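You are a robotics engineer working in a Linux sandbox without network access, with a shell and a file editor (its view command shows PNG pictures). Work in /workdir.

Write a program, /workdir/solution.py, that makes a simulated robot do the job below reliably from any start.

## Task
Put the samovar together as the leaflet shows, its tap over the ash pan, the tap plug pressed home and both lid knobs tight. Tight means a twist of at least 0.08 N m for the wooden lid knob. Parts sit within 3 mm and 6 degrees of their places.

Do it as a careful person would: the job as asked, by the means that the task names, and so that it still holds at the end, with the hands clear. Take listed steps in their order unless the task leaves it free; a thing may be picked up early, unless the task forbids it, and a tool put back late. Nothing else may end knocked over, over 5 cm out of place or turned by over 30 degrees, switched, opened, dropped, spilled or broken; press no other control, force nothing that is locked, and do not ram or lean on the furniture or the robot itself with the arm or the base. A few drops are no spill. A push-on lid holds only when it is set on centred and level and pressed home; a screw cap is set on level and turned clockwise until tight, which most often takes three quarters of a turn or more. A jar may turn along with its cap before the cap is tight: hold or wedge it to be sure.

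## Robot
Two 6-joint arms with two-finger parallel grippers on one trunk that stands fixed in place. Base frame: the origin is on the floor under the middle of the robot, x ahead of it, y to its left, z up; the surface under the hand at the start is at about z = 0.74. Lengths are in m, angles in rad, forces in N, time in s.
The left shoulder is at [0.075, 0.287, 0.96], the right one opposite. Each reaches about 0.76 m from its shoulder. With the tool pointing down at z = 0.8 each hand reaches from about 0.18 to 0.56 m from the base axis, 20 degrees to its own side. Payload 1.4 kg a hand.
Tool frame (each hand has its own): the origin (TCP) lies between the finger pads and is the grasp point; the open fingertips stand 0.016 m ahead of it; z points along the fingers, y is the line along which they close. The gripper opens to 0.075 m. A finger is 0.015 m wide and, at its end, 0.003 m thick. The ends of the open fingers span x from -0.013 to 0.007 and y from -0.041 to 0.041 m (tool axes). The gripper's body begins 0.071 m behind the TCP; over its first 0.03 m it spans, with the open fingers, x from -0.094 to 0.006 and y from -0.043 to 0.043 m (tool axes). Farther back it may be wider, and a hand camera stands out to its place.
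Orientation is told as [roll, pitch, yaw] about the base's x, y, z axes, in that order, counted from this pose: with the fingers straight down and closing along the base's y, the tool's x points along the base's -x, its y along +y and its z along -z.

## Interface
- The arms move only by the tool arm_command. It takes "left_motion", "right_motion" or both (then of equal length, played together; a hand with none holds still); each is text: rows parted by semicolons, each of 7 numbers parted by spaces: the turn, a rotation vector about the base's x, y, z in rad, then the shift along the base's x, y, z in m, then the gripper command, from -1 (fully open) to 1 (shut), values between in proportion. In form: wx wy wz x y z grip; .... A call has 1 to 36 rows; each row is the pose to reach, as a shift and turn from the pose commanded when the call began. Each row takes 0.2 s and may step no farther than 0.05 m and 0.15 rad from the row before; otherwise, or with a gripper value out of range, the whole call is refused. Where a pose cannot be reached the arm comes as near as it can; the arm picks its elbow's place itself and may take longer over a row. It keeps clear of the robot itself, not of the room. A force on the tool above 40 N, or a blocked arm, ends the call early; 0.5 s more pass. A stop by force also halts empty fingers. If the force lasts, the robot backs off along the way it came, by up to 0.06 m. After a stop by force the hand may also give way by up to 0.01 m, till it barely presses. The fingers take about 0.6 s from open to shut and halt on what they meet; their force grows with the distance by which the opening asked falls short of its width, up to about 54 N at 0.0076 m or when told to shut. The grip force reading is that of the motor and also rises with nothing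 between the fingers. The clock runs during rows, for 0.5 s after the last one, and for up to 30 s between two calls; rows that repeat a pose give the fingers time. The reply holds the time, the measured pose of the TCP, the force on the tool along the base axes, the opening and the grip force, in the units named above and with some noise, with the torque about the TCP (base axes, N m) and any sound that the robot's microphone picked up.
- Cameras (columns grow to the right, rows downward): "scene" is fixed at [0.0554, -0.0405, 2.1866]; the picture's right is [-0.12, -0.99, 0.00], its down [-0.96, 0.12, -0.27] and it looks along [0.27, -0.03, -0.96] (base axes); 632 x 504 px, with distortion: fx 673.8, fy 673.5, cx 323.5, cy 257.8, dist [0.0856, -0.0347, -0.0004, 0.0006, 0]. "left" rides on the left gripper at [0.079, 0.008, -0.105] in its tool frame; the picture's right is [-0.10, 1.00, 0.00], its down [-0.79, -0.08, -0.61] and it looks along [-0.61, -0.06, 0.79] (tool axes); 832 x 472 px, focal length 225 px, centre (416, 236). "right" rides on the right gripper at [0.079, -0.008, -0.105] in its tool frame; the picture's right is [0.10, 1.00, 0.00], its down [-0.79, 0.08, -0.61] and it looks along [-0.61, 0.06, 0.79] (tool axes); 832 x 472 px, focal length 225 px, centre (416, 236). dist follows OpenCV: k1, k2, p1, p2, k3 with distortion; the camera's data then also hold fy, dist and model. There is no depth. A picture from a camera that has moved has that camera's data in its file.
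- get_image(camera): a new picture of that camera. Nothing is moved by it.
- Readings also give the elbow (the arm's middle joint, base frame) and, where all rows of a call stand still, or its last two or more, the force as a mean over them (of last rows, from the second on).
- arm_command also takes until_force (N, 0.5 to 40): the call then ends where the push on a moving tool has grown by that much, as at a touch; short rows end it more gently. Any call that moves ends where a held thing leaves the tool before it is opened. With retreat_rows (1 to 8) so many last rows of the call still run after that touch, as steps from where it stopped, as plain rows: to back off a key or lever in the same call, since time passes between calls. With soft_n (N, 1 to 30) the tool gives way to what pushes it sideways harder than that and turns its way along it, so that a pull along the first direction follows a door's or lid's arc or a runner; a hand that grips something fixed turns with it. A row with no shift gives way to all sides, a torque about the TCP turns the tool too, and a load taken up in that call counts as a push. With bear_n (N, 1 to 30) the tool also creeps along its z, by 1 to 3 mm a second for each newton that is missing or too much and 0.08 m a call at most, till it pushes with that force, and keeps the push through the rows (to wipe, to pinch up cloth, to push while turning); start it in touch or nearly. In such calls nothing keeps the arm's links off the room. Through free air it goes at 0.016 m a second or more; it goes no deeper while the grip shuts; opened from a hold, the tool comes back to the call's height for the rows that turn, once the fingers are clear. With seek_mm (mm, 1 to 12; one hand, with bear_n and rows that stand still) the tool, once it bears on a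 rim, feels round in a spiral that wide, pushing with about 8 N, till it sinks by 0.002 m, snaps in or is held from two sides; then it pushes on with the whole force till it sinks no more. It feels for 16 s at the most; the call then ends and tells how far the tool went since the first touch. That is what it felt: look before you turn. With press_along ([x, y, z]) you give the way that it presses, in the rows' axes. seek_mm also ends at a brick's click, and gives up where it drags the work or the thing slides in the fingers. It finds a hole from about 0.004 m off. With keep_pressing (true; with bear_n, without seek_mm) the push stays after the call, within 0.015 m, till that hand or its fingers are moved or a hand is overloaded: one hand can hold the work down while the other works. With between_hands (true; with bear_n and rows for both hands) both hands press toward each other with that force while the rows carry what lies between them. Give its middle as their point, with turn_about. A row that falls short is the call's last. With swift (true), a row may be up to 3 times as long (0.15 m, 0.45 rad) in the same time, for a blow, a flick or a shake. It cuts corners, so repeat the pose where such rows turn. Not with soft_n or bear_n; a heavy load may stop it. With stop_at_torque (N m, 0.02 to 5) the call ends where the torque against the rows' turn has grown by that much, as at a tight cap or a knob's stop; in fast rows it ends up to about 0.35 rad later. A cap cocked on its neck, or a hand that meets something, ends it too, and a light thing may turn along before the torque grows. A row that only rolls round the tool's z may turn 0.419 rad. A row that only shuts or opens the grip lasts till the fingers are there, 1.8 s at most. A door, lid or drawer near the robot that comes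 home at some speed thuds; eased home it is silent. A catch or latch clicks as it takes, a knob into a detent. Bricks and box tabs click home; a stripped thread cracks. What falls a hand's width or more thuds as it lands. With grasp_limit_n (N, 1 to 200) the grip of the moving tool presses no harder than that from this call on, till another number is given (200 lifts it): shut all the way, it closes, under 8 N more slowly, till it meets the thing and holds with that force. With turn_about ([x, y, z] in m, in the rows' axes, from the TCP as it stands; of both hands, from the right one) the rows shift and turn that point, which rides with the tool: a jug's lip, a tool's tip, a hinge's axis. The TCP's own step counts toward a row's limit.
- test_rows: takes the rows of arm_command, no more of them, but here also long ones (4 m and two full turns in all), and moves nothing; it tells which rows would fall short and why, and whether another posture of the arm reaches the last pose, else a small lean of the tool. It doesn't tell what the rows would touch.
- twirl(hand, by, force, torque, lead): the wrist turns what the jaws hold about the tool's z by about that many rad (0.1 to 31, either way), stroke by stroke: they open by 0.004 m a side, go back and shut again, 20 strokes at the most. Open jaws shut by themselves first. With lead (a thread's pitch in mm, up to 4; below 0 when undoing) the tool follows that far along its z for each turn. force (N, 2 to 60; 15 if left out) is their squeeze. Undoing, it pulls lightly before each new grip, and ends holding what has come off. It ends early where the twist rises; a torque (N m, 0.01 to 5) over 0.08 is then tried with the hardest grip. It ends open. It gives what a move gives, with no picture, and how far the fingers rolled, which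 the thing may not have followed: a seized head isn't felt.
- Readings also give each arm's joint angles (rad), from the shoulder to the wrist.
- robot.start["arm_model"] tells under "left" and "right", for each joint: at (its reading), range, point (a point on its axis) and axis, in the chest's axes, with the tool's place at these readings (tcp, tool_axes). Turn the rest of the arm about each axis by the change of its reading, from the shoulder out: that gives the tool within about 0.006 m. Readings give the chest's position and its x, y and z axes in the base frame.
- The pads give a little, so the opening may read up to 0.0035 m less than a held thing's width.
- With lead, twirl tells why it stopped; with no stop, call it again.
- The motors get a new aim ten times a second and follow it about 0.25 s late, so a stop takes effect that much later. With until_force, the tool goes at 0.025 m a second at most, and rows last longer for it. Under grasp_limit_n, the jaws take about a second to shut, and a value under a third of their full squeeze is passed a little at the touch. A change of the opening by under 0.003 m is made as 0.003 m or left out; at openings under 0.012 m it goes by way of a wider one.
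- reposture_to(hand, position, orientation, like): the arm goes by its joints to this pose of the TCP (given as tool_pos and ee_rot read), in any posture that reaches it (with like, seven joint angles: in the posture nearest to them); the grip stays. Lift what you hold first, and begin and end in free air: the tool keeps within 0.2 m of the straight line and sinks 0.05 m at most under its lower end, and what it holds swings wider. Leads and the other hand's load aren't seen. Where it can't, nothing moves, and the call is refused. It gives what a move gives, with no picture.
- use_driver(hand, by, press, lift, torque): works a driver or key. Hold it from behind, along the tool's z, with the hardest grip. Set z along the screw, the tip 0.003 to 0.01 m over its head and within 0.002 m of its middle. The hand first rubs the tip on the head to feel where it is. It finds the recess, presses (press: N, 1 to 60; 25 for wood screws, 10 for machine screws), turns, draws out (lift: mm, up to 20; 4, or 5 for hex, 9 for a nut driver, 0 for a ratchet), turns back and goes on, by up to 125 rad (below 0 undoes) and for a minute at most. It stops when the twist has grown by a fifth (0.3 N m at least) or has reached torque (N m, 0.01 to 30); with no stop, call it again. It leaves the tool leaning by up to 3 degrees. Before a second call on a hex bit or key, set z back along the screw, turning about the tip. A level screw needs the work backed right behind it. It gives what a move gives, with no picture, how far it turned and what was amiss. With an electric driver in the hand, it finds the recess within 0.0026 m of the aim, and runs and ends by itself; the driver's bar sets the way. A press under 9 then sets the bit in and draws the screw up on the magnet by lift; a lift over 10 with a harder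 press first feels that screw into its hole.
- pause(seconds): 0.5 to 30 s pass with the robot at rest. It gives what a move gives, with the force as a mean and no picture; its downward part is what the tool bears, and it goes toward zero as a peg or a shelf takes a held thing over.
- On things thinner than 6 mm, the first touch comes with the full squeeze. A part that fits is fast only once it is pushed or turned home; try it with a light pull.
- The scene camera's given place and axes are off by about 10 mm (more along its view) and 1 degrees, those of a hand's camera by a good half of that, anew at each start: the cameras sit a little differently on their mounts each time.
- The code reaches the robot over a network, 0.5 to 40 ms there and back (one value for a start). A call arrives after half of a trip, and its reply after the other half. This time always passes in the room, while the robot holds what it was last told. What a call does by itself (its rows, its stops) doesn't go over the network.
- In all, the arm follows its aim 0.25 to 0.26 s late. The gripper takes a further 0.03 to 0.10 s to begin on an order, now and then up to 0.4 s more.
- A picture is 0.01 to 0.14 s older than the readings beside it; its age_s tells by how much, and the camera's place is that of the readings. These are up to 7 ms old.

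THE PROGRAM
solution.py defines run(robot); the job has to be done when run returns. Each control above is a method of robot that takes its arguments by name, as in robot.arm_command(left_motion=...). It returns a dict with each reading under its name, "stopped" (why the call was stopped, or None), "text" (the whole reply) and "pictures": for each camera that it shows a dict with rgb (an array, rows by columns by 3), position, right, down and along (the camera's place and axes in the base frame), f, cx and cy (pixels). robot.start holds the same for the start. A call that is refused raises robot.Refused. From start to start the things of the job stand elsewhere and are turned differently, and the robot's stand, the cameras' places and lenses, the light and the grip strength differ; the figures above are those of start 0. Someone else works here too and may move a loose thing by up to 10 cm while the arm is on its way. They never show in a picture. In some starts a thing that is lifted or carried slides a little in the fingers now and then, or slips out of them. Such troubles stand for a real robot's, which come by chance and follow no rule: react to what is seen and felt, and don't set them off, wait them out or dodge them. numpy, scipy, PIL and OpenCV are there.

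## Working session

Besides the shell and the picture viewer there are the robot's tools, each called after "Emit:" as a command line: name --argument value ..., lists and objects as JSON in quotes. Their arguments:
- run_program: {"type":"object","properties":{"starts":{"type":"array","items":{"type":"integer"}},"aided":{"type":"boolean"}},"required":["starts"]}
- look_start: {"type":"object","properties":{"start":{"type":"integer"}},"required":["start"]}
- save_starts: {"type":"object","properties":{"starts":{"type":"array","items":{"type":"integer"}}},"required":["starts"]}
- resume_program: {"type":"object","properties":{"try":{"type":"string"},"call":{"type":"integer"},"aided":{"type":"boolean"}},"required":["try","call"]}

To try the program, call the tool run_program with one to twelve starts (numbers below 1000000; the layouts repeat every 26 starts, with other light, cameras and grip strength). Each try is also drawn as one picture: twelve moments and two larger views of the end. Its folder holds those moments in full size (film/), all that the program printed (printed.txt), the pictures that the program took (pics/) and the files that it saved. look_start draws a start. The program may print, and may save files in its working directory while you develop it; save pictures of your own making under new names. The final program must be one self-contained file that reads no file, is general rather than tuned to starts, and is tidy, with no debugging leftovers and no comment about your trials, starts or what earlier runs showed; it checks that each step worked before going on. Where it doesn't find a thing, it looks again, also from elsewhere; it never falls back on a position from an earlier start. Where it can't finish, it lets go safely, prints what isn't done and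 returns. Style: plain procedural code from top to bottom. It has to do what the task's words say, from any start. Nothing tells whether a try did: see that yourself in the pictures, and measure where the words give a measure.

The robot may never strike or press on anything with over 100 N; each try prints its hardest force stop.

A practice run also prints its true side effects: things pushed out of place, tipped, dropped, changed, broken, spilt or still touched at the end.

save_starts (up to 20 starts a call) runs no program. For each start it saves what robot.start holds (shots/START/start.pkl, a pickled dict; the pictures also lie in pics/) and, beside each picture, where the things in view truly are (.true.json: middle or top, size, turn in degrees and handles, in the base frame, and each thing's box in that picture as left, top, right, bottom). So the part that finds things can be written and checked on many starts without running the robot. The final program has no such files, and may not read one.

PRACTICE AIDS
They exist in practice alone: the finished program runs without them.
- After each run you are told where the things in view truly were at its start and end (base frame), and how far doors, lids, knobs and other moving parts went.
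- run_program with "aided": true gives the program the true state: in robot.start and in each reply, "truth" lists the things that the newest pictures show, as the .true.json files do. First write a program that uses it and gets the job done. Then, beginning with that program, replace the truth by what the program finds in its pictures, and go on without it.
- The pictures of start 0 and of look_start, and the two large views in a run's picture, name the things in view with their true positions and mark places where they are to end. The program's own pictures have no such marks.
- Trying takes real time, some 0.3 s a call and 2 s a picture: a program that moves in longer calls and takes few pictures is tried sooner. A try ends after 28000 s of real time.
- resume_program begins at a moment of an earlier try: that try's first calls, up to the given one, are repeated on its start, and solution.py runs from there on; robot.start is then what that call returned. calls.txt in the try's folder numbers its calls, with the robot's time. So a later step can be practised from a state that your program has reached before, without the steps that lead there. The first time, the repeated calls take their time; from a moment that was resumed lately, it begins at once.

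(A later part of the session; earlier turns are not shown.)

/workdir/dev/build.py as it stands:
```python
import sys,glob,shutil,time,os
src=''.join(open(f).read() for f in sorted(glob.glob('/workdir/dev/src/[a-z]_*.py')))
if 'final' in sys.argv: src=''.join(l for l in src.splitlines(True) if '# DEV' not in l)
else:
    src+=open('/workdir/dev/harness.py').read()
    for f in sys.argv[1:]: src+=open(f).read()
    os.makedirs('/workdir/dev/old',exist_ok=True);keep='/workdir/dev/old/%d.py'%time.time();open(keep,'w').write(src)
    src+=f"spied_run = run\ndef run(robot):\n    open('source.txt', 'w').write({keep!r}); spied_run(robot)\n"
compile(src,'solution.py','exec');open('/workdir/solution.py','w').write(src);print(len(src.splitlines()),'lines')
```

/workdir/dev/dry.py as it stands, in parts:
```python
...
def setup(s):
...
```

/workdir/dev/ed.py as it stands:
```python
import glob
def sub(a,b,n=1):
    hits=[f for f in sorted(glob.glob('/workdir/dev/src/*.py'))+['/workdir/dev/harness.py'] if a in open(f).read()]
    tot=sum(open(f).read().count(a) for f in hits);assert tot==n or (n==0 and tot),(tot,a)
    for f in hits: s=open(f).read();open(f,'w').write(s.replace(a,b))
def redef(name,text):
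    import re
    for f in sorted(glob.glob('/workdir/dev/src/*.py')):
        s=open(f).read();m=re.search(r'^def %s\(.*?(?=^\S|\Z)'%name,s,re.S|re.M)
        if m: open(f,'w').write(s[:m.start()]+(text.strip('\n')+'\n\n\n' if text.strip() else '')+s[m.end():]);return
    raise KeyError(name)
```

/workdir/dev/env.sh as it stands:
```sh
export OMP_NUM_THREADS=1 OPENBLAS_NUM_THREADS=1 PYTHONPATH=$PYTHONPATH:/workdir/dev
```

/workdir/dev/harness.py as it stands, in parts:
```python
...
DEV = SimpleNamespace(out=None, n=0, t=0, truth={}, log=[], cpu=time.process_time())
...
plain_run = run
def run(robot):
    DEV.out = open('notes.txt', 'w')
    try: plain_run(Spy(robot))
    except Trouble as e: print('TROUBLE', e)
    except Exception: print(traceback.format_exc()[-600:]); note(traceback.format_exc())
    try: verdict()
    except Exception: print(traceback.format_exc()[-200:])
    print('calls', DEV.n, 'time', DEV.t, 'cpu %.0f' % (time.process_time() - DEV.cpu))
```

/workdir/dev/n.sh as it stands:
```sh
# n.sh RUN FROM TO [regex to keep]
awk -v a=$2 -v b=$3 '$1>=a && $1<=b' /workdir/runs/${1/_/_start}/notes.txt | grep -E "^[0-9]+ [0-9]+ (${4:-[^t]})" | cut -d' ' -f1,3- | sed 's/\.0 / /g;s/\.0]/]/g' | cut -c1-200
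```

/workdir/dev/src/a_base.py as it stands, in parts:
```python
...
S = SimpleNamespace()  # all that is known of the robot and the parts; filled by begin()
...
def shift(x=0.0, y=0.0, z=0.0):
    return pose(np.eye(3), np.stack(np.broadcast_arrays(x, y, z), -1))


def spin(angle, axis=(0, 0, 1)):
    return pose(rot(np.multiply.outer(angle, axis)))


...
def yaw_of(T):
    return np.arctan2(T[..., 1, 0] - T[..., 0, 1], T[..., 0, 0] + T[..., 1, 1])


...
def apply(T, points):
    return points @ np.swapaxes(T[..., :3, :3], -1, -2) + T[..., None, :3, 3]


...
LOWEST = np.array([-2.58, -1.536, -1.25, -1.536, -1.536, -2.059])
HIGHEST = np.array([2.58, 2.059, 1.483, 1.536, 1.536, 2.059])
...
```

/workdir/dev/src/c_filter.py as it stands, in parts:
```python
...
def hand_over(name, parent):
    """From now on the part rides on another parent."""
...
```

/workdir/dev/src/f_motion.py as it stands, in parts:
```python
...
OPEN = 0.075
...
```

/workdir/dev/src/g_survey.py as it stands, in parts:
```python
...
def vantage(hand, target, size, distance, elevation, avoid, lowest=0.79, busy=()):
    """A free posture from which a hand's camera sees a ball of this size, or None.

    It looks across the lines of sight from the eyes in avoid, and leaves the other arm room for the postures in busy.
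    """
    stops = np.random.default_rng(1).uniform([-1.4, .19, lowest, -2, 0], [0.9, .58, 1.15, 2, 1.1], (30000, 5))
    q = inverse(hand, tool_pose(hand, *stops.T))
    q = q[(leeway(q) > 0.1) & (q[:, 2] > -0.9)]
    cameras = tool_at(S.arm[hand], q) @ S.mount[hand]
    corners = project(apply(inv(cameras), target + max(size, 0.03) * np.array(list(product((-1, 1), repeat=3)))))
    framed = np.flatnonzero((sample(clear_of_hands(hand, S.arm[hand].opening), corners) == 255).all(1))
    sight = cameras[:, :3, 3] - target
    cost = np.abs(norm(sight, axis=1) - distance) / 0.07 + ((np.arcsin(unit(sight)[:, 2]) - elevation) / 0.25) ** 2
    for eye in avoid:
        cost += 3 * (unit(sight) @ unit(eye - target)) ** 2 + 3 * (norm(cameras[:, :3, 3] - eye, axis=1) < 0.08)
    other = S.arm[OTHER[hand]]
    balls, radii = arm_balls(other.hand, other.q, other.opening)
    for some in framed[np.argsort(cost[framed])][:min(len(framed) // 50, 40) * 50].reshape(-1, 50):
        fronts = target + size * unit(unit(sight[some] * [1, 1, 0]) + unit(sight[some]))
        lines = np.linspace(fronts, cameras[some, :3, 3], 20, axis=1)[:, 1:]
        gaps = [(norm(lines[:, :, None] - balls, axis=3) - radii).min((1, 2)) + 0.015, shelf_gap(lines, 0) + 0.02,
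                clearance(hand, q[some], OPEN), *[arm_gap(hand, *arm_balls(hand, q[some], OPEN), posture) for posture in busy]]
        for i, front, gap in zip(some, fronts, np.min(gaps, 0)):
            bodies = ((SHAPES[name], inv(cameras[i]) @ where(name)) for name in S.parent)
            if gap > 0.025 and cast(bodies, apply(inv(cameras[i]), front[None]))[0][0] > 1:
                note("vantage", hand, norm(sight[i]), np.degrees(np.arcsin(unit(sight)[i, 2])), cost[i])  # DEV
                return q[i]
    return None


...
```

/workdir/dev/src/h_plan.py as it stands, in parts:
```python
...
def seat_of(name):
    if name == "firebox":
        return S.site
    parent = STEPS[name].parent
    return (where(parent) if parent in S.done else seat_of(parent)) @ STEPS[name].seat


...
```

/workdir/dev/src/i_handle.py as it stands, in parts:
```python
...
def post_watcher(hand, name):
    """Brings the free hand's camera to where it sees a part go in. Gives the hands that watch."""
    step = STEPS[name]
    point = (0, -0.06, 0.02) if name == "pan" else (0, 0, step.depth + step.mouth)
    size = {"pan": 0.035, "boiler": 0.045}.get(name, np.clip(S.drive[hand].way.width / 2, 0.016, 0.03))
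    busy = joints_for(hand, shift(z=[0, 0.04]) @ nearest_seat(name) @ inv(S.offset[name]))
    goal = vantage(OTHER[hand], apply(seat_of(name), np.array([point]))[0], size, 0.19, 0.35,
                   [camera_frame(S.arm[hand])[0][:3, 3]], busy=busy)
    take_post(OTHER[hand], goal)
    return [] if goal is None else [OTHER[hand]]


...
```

Emit:
run_program --starts '[1,14,2,13]' --aided true

```text
start 1: the program ran to its end; ended at 283 s after 156 calls; force stops 0; side effects: sam grate is still touched; picture: runs/027_start1/film.png
truly, at the start (base frame, m): samovar firebox middle [0.598, 0.042, 0.768], turned -175.0 degrees; ash pan middle [0.353, 0.145, 0.752], turned -134.0 degrees; fire grate middle [0.526, 0.382, 0.75], turned -101.0 degrees; brass boiler middle [0.7, 0.339, 0.826], turned 97.0 degrees; boiler lid middle [0.547, -0.202, 0.751], turned 87.0 degrees; teapot crown middle [0.396, 0.0, 0.759], turned 160.0 degrees; enamel teapot middle [0.509, -0.436, 0.778], turned 2.0 degrees; tea strainer middle [0.337, -0.113, 0.756], turned 120.0 degrees; enamel teapot lid middle [0.364, -0.377, 0.754], turned 68.0 degrees; tap plug middle [0.54, 0.283, 0.769], turned -67.0 degrees; wooden lid knob middle [0.283, 0.035, 0.751], turned 171.0 degrees; wooden lid knob middle [0.304, 0.361, 0.751], turned -118.0 degrees; key block middle [0.54, 0.283, 0.748], turned -67.0 degrees
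truly, at the end (base frame, m): samovar firebox middle [0.332, 0.142, 0.768], turned -164.0 degrees; ash pan middle [0.327, 0.165, 0.766], turned -164.0 degrees; fire grate middle [0.333, 0.141, 0.827], turned 140.0 degrees; brass boiler middle [0.7, 0.339, 0.826], turned 97.0 degrees; boiler lid middle [0.547, -0.202, 0.751], turned 87.0 degrees; teapot crown middle [0.396, 0.0, 0.759], turned 160.0 degrees; enamel teapot middle [0.509, -0.436, 0.778], turned 2.0 degrees; tea strainer middle [0.337, -0.113, 0.756], turned 120.0 degrees; enamel teapot lid middle [0.364, -0.377, 0.754], turned 68.0 degrees; tap plug middle [0.54, 0.283, 0.769], turned -67.0 degrees; wooden lid knob middle [0.283, 0.035, 0.751], turned 171.0 degrees; wooden lid knob middle [0.312, 0.458, 0.751], turned -119.0 degrees; key block middle [0.54, 0.283, 0.748], turned -67.0 degrees
gauge [-4.1 -2.1 -0.2] median 2.1 teapot(7mm 0deg) boiler(4mm 0deg) missing []
Trying again, since the pan is not where it was.
~~~~^^^^^^^^^^^^^
  File "solution.py", line 1882, in move_once
    assemble(hand, name, place)
    ~~~~~~~~^^^^^^^^^^^^^^^^^^^
  File "solution.py", line 1787, in assemble
    watchers = post_watcher(hand, name)
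  File "solution.py", line 1767, in post_watcher
    goal = vantage(OTHER[hand], apply(seat_of(name), np.array([point]))[0], size, 0.19, 0.35,
                                                     ~~~~~~~~^^^^^^^^^
ValueError: setting an array element with a sequence. The requested array has an inhomogeneous shape after 2 dimensions. The detected shape was (1, 3) + inhomogeneous part.

done 2 off:
calls 156 time 283.4 cpu 56

start 14: the program ran to its end; ended at 320 s after 182 calls; force stops 0; side effects: sam grate is still touched; picture: runs/027_start14/film.png
truly, at the start (base frame, m): samovar firebox middle [0.522, -0.014, 0.768], turned 14.0 degrees; ash pan middle [0.396, 0.169, 0.752], turned -85.0 degrees; fire grate middle [0.453, 0.433, 0.75], turned -99.0 degrees; brass boiler middle [0.618, 0.226, 0.826], turned -61.0 degrees; boiler lid middle [0.531, -0.179, 0.751], turned -86.0 degrees; teapot crown middle [0.39, 0.027, 0.759], turned -51.0 degrees; enamel teapot middle [0.554, -0.371, 0.778], turned -112.0 degrees; tea strainer middle [0.37, -0.376, 0.756], turned 167.0 degrees; enamel teapot lid middle [0.378, -0.155, 0.754], turned -26.0 degrees; tap plug middle [0.437, 0.319, 0.769], turned -96.0 degrees; wooden lid knob middle [0.311, 0.317, 0.751], turned -164.0 degrees; wooden lid knob middle [0.363, 0.261, 0.751], turned 89.0 degrees; key block middle [0.437, 0.319, 0.748], turned -96.0 degrees
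truly, at the end (base frame, m): samovar firebox middle [0.32, 0.161, 0.768], turned 180.0 degrees; ash pan middle [0.321, 0.185, 0.766], turned -180.0 degrees; fire grate middle [0.321, 0.161, 0.828], turned -144.0 degrees; brass boiler middle [0.618, 0.226, 0.826], turned -61.0 degrees; boiler lid middle [0.531, -0.179, 0.751], turned -86.0 degrees; teapot crown middle [0.39, 0.027, 0.759], turned -51.0 degrees; enamel teapot middle [0.554, -0.371, 0.778], turned -112.0 degrees; tea strainer middle [0.37, -0.376, 0.756], turned 167.0 degrees; enamel teapot lid middle [0.378, -0.155, 0.754], turned -26.0 degrees; tap plug middle [0.437, 0.319, 0.769], turned -96.0 degrees; wooden lid knob middle [0.478, 0.217, 0.751], turned 91.0 degrees; wooden lid knob middle [0.316, 0.457, 0.751], turned 118.0 degrees; key block middle [0.437, 0.319, 0.748], turned -96.0 degrees
gauge [-7.9 1.6 1.3] median 1.3 teapot(6mm 0deg) plug(2mm -9deg) missing []
Trying again, since the pan is not where it was.
~~~~^^^^^^^^^^^^^
  File "solution.py", line 1882, in move_once
    assemble(hand, name, place)
    ~~~~~~~~^^^^^^^^^^^^^^^^^^^
  File "solution.py", line 1787, in assemble
    watchers = post_watcher(hand, name)
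  File "solution.py", line 1767, in post_watcher
    goal = vantage(OTHER[hand], apply(seat_of(name), np.array([point]))[0], size, 0.19, 0.35,
                                                     ~~~~~~~~^^^^^^^^^
ValueError: setting an array element with a sequence. The requested array has an inhomogeneous shape after 2 dimensions. The detected shape was (1, 3) + inhomogeneous part.

done 2 off:
calls 182 time 320.3 cpu 60

start 2: the program ran to its end; ended at 331 s after 175 calls; force stops 0; side effects: sam grate is still touched; picture: runs/027_start2/film.png
truly, at the start (base frame, m): samovar firebox middle [0.542, 0.034, 0.768], turned -153.0 degrees; ash pan middle [0.388, 0.063, 0.752], turned -11.0 degrees; fire grate middle [0.397, 0.238, 0.75], turned 41.0 degrees; brass boiler middle [0.683, 0.406, 0.826], turned 68.0 degrees; boiler lid middle [0.522, -0.17, 0.751], turned -171.0 degrees; teapot crown middle [0.286, -0.018, 0.759], turned 18.0 degrees; enamel teapot middle [0.499, -0.379, 0.778], turned 149.0 degrees; tea strainer middle [0.386, -0.2, 0.756], turned 69.0 degrees; enamel teapot lid middle [0.329, -0.364, 0.754], turned -136.0 degrees; tap plug middle [0.296, 0.217, 0.769], turned -59.0 degrees; wooden lid knob middle [0.244, 0.109, 0.751], turned 145.0 degrees; wooden lid knob middle [0.289, 0.435, 0.751], turned 135.0 degrees; key block middle [0.296, 0.217, 0.748], turned -59.0 degrees
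truly, at the end (base frame, m): samovar firebox middle [0.302, -0.049, 0.768], turned 150.0 degrees; ash pan middle [0.314, -0.029, 0.766], turned 150.0 degrees; fire grate middle [0.299, -0.05, 0.826], turned -4.0 degrees; brass boiler middle [0.683, 0.406, 0.826], turned 68.0 degrees; boiler lid middle [0.522, -0.17, 0.751], turned -171.0 degrees; teapot crown middle [0.285, -0.264, 0.759], turned 17.0 degrees; enamel teapot middle [0.499, -0.379, 0.778], turned 149.0 degrees; tea strainer middle [0.386, -0.2, 0.756], turned 69.0 degrees; enamel teapot lid middle [0.329, -0.364, 0.754], turned -136.0 degrees; tap plug middle [0.296, 0.217, 0.769], turned -59.0 degrees; wooden lid knob middle [0.244, 0.109, 0.751], turned 145.0 degrees; key block middle [0.296, 0.217, 0.748], turned -59.0 degrees
gauge [-17.4 3.0 11.3] median 2.0 teapot(6mm 1deg) missing []
Trying again, since the pan is not where it was.
~~~~^^^^^^^^^^^^^
  File "solution.py", line 1882, in move_once
    assemble(hand, name, place)
    ~~~~~~~~^^^^^^^^^^^^^^^^^^^
  File "solution.py", line 1787, in assemble
    watchers = post_watcher(hand, name)
  File "solution.py", line 1767, in post_watcher
    goal = vantage(OTHER[hand], apply(seat_of(name), np.array([point]))[0], size, 0.19, 0.35,
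                                                     ~~~~~~~~^^^^^^^^^
ValueError: setting an array element with a sequence. The requested array has an inhomogeneous shape after 2 dimensions. The detected shape was (1, 3) + inhomogeneous part.

done 2 off:
calls 175 time 330.5 cpu 55

start 13: the program ran to its end; ended at 306 s after 161 calls; force stops 0; side effects: sam grate is still touched; picture: runs/027_start13/film.png
truly, at the start (base frame, m): samovar firebox middle [0.534, -0.012, 0.768], turned -89.0 degrees; ash pan middle [0.373, 0.145, 0.752], turned -31.0 degrees; fire grate middle [0.607, 0.432, 0.75], turned 65.0 degrees; brass boiler middle [0.556, 0.195, 0.826], turned -92.0 degrees; boiler lid middle [0.57, -0.181, 0.751], turned 106.0 degrees; teapot crown middle [0.385, -0.055, 0.759], turned -57.0 degrees; enamel teapot middle [0.536, -0.4, 0.778], turned 58.0 degrees; tea strainer middle [0.321, -0.367, 0.756], turned 3.0 degrees; enamel teapot lid middle [0.4, -0.299, 0.754], turned -178.0 degrees; tap plug middle [0.311, 0.272, 0.769], turned -126.0 degrees; wooden lid knob middle [0.416, 0.287, 0.751], turned 107.0 degrees; wooden lid knob middle [0.364, 0.37, 0.751], turned -120.0 degrees; key block middle [0.311, 0.272, 0.748], turned -126.0 degrees
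truly, at the end (base frame, m): samovar firebox middle [0.333, -0.074, 0.768], turned 165.0 degrees; ash pan middle [0.34, -0.052, 0.766], turned 165.0 degrees; fire grate middle [0.332, -0.076, 0.827], turned -10.0 degrees; brass boiler middle [0.556, 0.195, 0.826], turned -92.0 degrees; boiler lid middle [0.57, -0.181, 0.751], turned 106.0 degrees; teapot crown middle [0.403, -0.42, 0.759], turned -117.0 degrees; enamel teapot middle [0.536, -0.4, 0.778], turned 58.0 degrees; tea strainer middle [0.321, -0.367, 0.756], turned 3.0 degrees; enamel teapot lid middle [0.4, -0.299, 0.754], turned -178.0 degrees; wooden lid knob middle [0.416, 0.287, 0.751], turned 107.0 degrees; wooden lid knob middle [0.364, 0.37, 0.751], turned -120.0 degrees; key block middle [0.311, 0.272, 0.748], turned -126.0 degrees
gauge [-15.0 0.0 3.4] median 1.6 teapot(7mm -0deg) missing []
Trying again, since the firebox is not where it was.
~~~~^^^^^^^^^^^^^
  File "solution.py", line 1882, in move_once
    assemble(hand, name, place)
    ~~~~~~~~^^^^^^^^^^^^^^^^^^^
  File "solution.py", line 1787, in assemble
    watchers = post_watcher(hand, name)
  File "solution.py", line 1767, in post_watcher
    goal = vantage(OTHER[hand], apply(seat_of(name), np.array([point]))[0], size, 0.19, 0.35,
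                                                     ~~~~~~~~^^^^^^^^^
ValueError: setting an array element with a sequence. The requested array has an inhomogeneous shape after 2 dimensions. The detected shape was (1, 3) + inhomogeneous part.

done 2 off:
calls 161 time 305.7 cpu 58
```

```bash
cd /workdir/dev; . env.sh; cat > e1.py <<'X'
from ed import *
sub('''    point = (0, -0.06, 0.02) if name == "pan" else (0, 0, step.depth + step.mouth)
''','''    mouth = shift(0, -0.06, 0.02) if name == "pan" else shift(z=step.depth) @ step.mouth
''')
sub('apply(seat_of(name), np.array([point]))[0], size','(seat_of(name) @ mouth)[:3, 3], size')
sub("print(traceback.format_exc()[-600:])","print(traceback.format_exc()[-120:])")
X
python e1.py; cat > mock.py <<'X'
"""whole job without vision or physics"""
exec(open('dry.py').read().split('if __name__')[0])
real_follow=follow
def follow(hand,path,carry=None,push=0,free=True):
    q=np.clip(path[-1],LOWEST,HIGHEST)
    if abs(q-path[-1]).max()>.01: OUT.append('limit:%s:%s'%(S.focus,sys._getframe(1).f_code.co_name))
    if sys._getframe(1).f_code.co_name=='screw' and S.turned[S.focus]>25 and not free: q[5]-=.05;S.offset['lid']=S.offset['lid']@spin(-.2);S.offset['boiler']=S.offset['boiler']@spin(-.08)
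    S.arm[hand]=SimpleNamespace(**{**vars(S.arm[hand]),'q':q});DEV.n+=1;DEV.t+=.2*len(path)+.5
    return {'text':'snap'}
def set_grip(hand,o): S.drive[hand].opening=min(o,OPEN);S.arm[hand].opening=min(o,OPEN) or S.drive[hand].way.width-.001
def look(*h): return dict.fromkeys(S.parent,True)
def check_hold(*a): pass
def meets_body(*a): return False
def best_turn(*a): return 0
def survey(): pass
def compare(): pass
def versus(*a): pass
v0=vantage
def vantage(*a,**k):
    q=v0(*a,**k)
    if q is None: OUT.append('novantage:%s:%s'%(S.focus,sys._getframe(1).f_code.co_name))
    return q
import collections
DEV.last=collections.defaultdict(lambda:[0,0,0])
b0=begin
for s in map(int,sys.argv[1:]):
    OUT=[];DEV.n=DEV.t=DEV.troubles=0;t0=time.time();begin=b0;setup(s);S.view={};hand_over('plug','block');begin=lambda r:None
    try: plain_run(None)
    except Exception: print(traceback.format_exc()[-500:])
    print(s,(S.site[:2,3]*100).round().astype(int),round(np.degrees(yaw_of(S.site)))%360,len(S.done),'%.0f'%DEV.t,*sorted(set(OUT)),flush=True)
X
cat > mock.sh <<'X'
(python mock.py $(seq 0 2 25) > /tmp/d0.txt 2>&1 & python mock.py $(seq 1 2 25) > /tmp/d1.txt 2>&1; wait); cat /tmp/d0.txt /tmp/d1.txt
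X
time python mock.py 1; for s in 1 14 2 13; do ./n.sh 027_$s 60 200 'versus pan|entered|nudged|turn' | cut -c1-100; done
```

```text
1 [34 16] 180 12 811 novantage:cap:look_over novantage:teapot:look_over
91 turn slot [2.5 0 0 -1.2]
129 versus pan true [-2.3 -124.6 16] yaw 2 tilt 0 mine [-3.2 -125.7 16.5] [0.1 -0.2 1]
130 entered [1.1 -90.9 1.9]
137 versus pan true [-1.3 -22.5 14] yaw -0 tilt 0 mine [-1.3 -23.2 14.3] [-0.2 -0.1 -0.3]
142 versus pan true [-1.5 -23.5 14] yaw -0 tilt 0 mine [-0.6 -22.9 15.3] [2.1 -0.6 -0.6]
121 turn slot [2.5 0 0 -1.2]
153 versus pan true [-2 -126 17] yaw 1 tilt 1 mine [-0.7 -126.2 16.9] [0.4 -0.3 0.8]
154 entered [0.6 -89.7 2.1]
161 versus pan true [-1 -24 14] yaw 0 tilt 1 mine [-0.2 -23.6 14.2] [-0.2 -0 -0.3]
166 versus pan true [-1 -24 14] yaw 0 tilt 0 mine [-0.5 -23.8 13.9] [0.6 -0.4 0.5]
117 turn slot [2.5 0 -0.3 -1.2]
145 versus pan true [0.3 -124.7 16] yaw 2 tilt 0 mine [-0.1 -125.5 16.2] [0.5 -0.5 1.2]
146 entered [0.7 -90.1 2.3]
153 versus pan true [-0.4 -23.3 14] yaw -0 tilt 0 mine [0 -23.9 14.8] [-0.1 -0.1 -0.2]
158 versus pan true [-0.4 -23.3 14] yaw -0 tilt 0 mine [-0.2 -23.7 14.9] [0.8 0.2 0.4]
77 turn slot [0.1 -0.4 -0.7 2.6]
102 turn slot [2.5 0 0 -1]
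135 versus pan true [-0.3 -126.4 15] yaw 2 tilt 1 mine [-2.5 -126.7 16.6] [0.2 0.3 1.7]
136 entered [1 -94.5 1.9]
143 versus pan true [-2 -23.3 14] yaw 0 tilt 1 mine [-1.7 -23.5 15.2] [-0.2 0.3 0.2]
148 versus pan true [-1.1 -23.1 14] yaw 0 tilt 0 mine [-0.7 -23.8 15.1] [0.9 0.1 -0.5]
real	0m34.991s
user	0m33.837s
sys	0m0.682s
```

```bash
cd /workdir/dev; . env.sh; timeout 575 bash mock.sh | cut -c1-190 | sed 's/novantage/nv/g;s/look_over/LO/g'
```

```text
0 [28 -8] 150 12 856 nv:cap:LO
2 [28 -2] 150 12 862
4 [28 -6] 150 12 858
6 [29  6] 180 12 828
8 [28 -8] 165 12 847
10 [31 14] 180 12 853 nv:cap:LO nv:teapot:LO
12 [31 10] 180 12 799 nv:cap:LO
14 [32 16] 180 12 868 nv:cap:LO nv:teapot:LO
16 [29 10] 180 12 844 nv:cap:LO
18 [31 -8] 165 12 882
20 [30 12] 180 12 841
22 [28  8] 165 12 842 nv:cap:LO nv:teapot:LO
24 [28  8] 165 12 897
1 [34 16] 180 12 811 nv:cap:LO nv:teapot:LO
3 [30 14] 180 12 839 nv:cap:LO nv:teapot:LO
5 [30 10] 165 12 821
7 [30 10] 180 12 833 nv:cap:LO nv:teapot:LO
9 [31 10] 180 12 839
11 [30 12] 180 12 834
13 [31 -8] 165 12 873
15 [31 12] 180 12 837 nv:cap:LO nv:teapot:LO
17 [33 14] 195 12 809
19 [31 10] 180 12 849 nv:cap:LO nv:teapot:LO
21 [31 10] 180 12 810
23 [31 12] 165 12 835 nv:cap:LO nv:teapot:LO
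25 [30 14] 180 12 847 nv:teapot:LO
```

```bash
cd /workdir/dev; . env.sh; cat > e1.py <<'X'
from ed import *
sub('[0.9, .58, 1.15, 2, 1.1], (30000, 5))','[0.9, .58, max(target[2] + 0.22, 1.15), 2, 1.2], (40000, 5))')
sub('[:min(len(framed) // 50, 40) * 50].reshape(-1, 50)','[:min(len(framed) // 20, 100) * 20].reshape(-1, 20)')
X
python e1.py; (python mock.py 1 & python mock.py 14; wait); python build.py
```

```text
1 [34 16] 180 12 818
14 [32 16] 180 12 871
2052 lines
```

Emit:
run_program --starts '[1,14,2,13]' --aided true

```text
start 1: the program ran to its end; ended at 1318 s after 708 calls; force stops 0; side effects: none; picture: runs/028_start1/film.png
truly, at the start (base frame, m): samovar firebox middle [0.598, 0.042, 0.768], turned -175.0 degrees; ash pan middle [0.353, 0.145, 0.752], turned -134.0 degrees; fire grate middle [0.526, 0.382, 0.75], turned -101.0 degrees; brass boiler middle [0.7, 0.339, 0.826], turned 97.0 degrees; boiler lid middle [0.547, -0.202, 0.751], turned 87.0 degrees; teapot crown middle [0.396, 0.0, 0.759], turned 160.0 degrees; enamel teapot middle [0.509, -0.436, 0.778], turned 2.0 degrees; tea strainer middle [0.337, -0.113, 0.756], turned 120.0 degrees; enamel teapot lid middle [0.364, -0.377, 0.754], turned 68.0 degrees; tap plug middle [0.54, 0.283, 0.769], turned -67.0 degrees; wooden lid knob middle [0.283, 0.035, 0.751], turned 171.0 degrees; wooden lid knob middle [0.304, 0.361, 0.751], turned -118.0 degrees; key block middle [0.54, 0.283, 0.748], turned -67.0 degrees
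truly, at the end (base frame, m): samovar firebox middle [0.332, 0.143, 0.768], turned -164.0 degrees; brass boiler middle [0.325, 0.166, 0.87], turned -166.0 degrees; boiler lid middle [0.332, 0.141, 0.924], turned -165.0 degrees; teapot crown middle [0.331, 0.141, 0.954], turned 144.0 degrees; enamel teapot middle [0.333, 0.141, 1.001], turned -164.0 degrees; tea strainer middle [0.333, 0.141, 1.026], turned 148.0 degrees; enamel teapot lid middle [0.333, 0.141, 1.05], turned 174.0 degrees; tap plug middle [0.308, 0.231, 0.857], turned -166.0 degrees; wooden lid knob middle [0.278, 0.126, 0.934], turned 124.0 degrees; wooden lid knob middle [0.386, 0.156, 0.934], turned -65.0 degrees
gauge [-3.9 -1.3 -0.9] median 2.9 teapot(6mm 0deg) boiler(4mm -0deg) missing []
done 12 off: boiler [1.3 1.9 0.0] -2deg tilt0
calls 708 time 1317.9 cpu 145

start 14: the program ran to its end; ended at 1543 s after 875 calls; force stops 0; side effects: none; picture: runs/028_start14/film.png
truly, at the start (base frame, m): samovar firebox middle [0.522, -0.014, 0.768], turned 14.0 degrees; ash pan middle [0.396, 0.169, 0.752], turned -85.0 degrees; fire grate middle [0.453, 0.433, 0.75], turned -99.0 degrees; brass boiler middle [0.618, 0.226, 0.826], turned -61.0 degrees; boiler lid middle [0.531, -0.179, 0.751], turned -86.0 degrees; teapot crown middle [0.39, 0.027, 0.759], turned -51.0 degrees; enamel teapot middle [0.554, -0.371, 0.778], turned -112.0 degrees; tea strainer middle [0.37, -0.376, 0.756], turned 167.0 degrees; enamel teapot lid middle [0.378, -0.155, 0.754], turned -26.0 degrees; tap plug middle [0.437, 0.319, 0.769], turned -96.0 degrees; wooden lid knob middle [0.311, 0.317, 0.751], turned -164.0 degrees; wooden lid knob middle [0.363, 0.261, 0.751], turned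 89.0 degrees; key block middle [0.437, 0.319, 0.748], turned -96.0 degrees
truly, at the end (base frame, m): samovar firebox middle [0.323, 0.164, 0.768], turned 179.0 degrees; ash pan middle [0.323, 0.187, 0.766], turned 179.0 degrees; brass boiler middle [0.323, 0.188, 0.87], turned 178.0 degrees; boiler lid middle [0.323, 0.162, 0.924], turned -2.0 degrees; teapot crown middle [0.321, 0.161, 0.954], turned -67.0 degrees; enamel teapot middle [0.321, 0.16, 1.001], turned 176.0 degrees; tea strainer middle [0.322, 0.159, 1.026], turned -42.0 degrees; enamel teapot lid middle [0.321, 0.159, 1.05], turned -1.0 degrees; tap plug middle [0.326, 0.256, 0.857], turned 178.0 degrees; wooden lid knob middle [0.267, 0.163, 0.934], turned 118.0 degrees; wooden lid knob middle [0.379, 0.16, 0.934], turned -18.0 degrees; key block middle [0.437, 0.317, 0.748], turned -95.0 degrees
gauge [-8.2 0.9 -2.8] median 1.4 teapot(5mm 0deg) plug(2mm -9deg) missing []
Trying again, since the strainer is not where it was.
Trying again, since the strainer does not go in.
done 12 off:
calls 875 time 1543.0 cpu 172

start 2: the program ran to its end; ended at 927 s after 519 calls; force stops 0; side effects: none; picture: runs/028_start2/film.png
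truly, at the start (base frame, m): samovar firebox middle [0.542, 0.034, 0.768], turned -153.0 degrees; ash pan middle [0.388, 0.063, 0.752], turned -11.0 degrees; fire grate middle [0.397, 0.238, 0.75], turned 41.0 degrees; brass boiler middle [0.683, 0.406, 0.826], turned 68.0 degrees; boiler lid middle [0.522, -0.17, 0.751], turned -171.0 degrees; teapot crown middle [0.286, -0.018, 0.759], turned 18.0 degrees; enamel teapot middle [0.499, -0.379, 0.778], turned 149.0 degrees; tea strainer middle [0.386, -0.2, 0.756], turned 69.0 degrees; enamel teapot lid middle [0.329, -0.364, 0.754], turned -136.0 degrees; tap plug middle [0.296, 0.217, 0.769], turned -59.0 degrees; wooden lid knob middle [0.244, 0.109, 0.751], turned 145.0 degrees; wooden lid knob middle [0.289, 0.435, 0.751], turned 135.0 degrees; key block middle [0.296, 0.217, 0.748], turned -59.0 degrees
truly, at the end (base frame, m): samovar firebox middle [0.246, -0.133, 0.768], turned 149.0 degrees; ash pan middle [0.302, -0.042, 0.758], turned 148.0 degrees; fire grate middle [0.296, -0.052, 0.776], turned -6.0 degrees; brass boiler middle [0.683, 0.406, 0.826], turned 68.0 degrees; boiler lid middle [0.522, -0.17, 0.751], turned -171.0 degrees; teapot crown middle [0.281, -0.262, 0.759], turned 17.0 degrees; enamel teapot middle [0.499, -0.379, 0.778], turned 149.0 degrees; tea strainer middle [0.386, -0.2, 0.756], turned 69.0 degrees; enamel teapot lid middle [0.329, -0.364, 0.754], turned -136.0 degrees; tap plug middle [0.296, 0.217, 0.769], turned -59.0 degrees; wooden lid knob middle [0.244, 0.109, 0.751], turned 145.0 degrees; wooden lid knob middle [0.289, 0.435, 0.751], turned 135.0 degrees; key block middle [0.296, 0.217, 0.748], turned -59.0 degrees
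gauge [-17.1 2.8 9.8] median 1.9 teapot(6mm 1deg) grate(5mm 0deg) missing []
Trying again, since the pan does not go in.
Trying again, since the grate is not seen in its place.
Trying again, since the grate was not found.
Trying again, since the grate was not found.
Trying again, since the grate was not found.
Trying again, since the grate was not found.
Trying again, since the grate was not found.
sert DEV.troubles < 7  # DEV
                                                           ^^^^^^^^^^^^^^^^
AssertionError

done 2 off: pan [-1.1 -84.0 -17.3] -1deg tilt9
calls 519 time 927.0 cpu 110

start 13: the program ran to its end; ended at 1472 s after 826 calls; force stops 0; side effects: none; picture: runs/028_start13/film.png
truly, at the start (base frame, m): samovar firebox middle [0.534, -0.012, 0.768], turned -89.0 degrees; ash pan middle [0.373, 0.145, 0.752], turned -31.0 degrees; fire grate middle [0.607, 0.432, 0.75], turned 65.0 degrees; brass boiler middle [0.556, 0.195, 0.826], turned -92.0 degrees; boiler lid middle [0.57, -0.181, 0.751], turned 106.0 degrees; teapot crown middle [0.385, -0.055, 0.759], turned -57.0 degrees; enamel teapot middle [0.536, -0.4, 0.778], turned 58.0 degrees; tea strainer middle [0.321, -0.367, 0.756], turned 3.0 degrees; enamel teapot lid middle [0.4, -0.299, 0.754], turned -178.0 degrees; tap plug middle [0.311, 0.272, 0.769], turned -126.0 degrees; wooden lid knob middle [0.416, 0.287, 0.751], turned 107.0 degrees; wooden lid knob middle [0.364, 0.37, 0.751], turned -120.0 degrees; key block middle [0.311, 0.272, 0.748], turned -126.0 degrees
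truly, at the end (base frame, m): samovar firebox middle [0.337, 0.083, 0.768], turned 165.0 degrees; brass boiler middle [0.342, 0.109, 0.87], turned 164.0 degrees; boiler lid middle [0.335, 0.083, 0.924], turned 165.0 degrees; teapot crown middle [0.335, 0.083, 0.954], turned -88.0 degrees; enamel teapot middle [0.335, 0.084, 1.001], turned 164.0 degrees; tea strainer middle [0.335, 0.085, 1.026], turned 123.0 degrees; enamel teapot lid middle [0.335, 0.085, 1.05], turned -115.0 degrees; tap plug middle [0.36, 0.174, 0.857], turned 164.0 degrees; wooden lid knob middle [0.281, 0.098, 0.934], turned 62.0 degrees; wooden lid knob middle [0.389, 0.069, 0.934], turned -119.0 degrees; key block middle [0.312, 0.272, 0.748], turned -126.0 degrees
gauge [-15.1 0.2 3.1] median 2.3 teapot(5mm -1deg) missing []
Trying again, since the knob 1 is not where it was.
done 12 off: boiler [2.4 -0.4 0.0] -1deg tilt0
calls 826 time 1471.8 cpu 161
```

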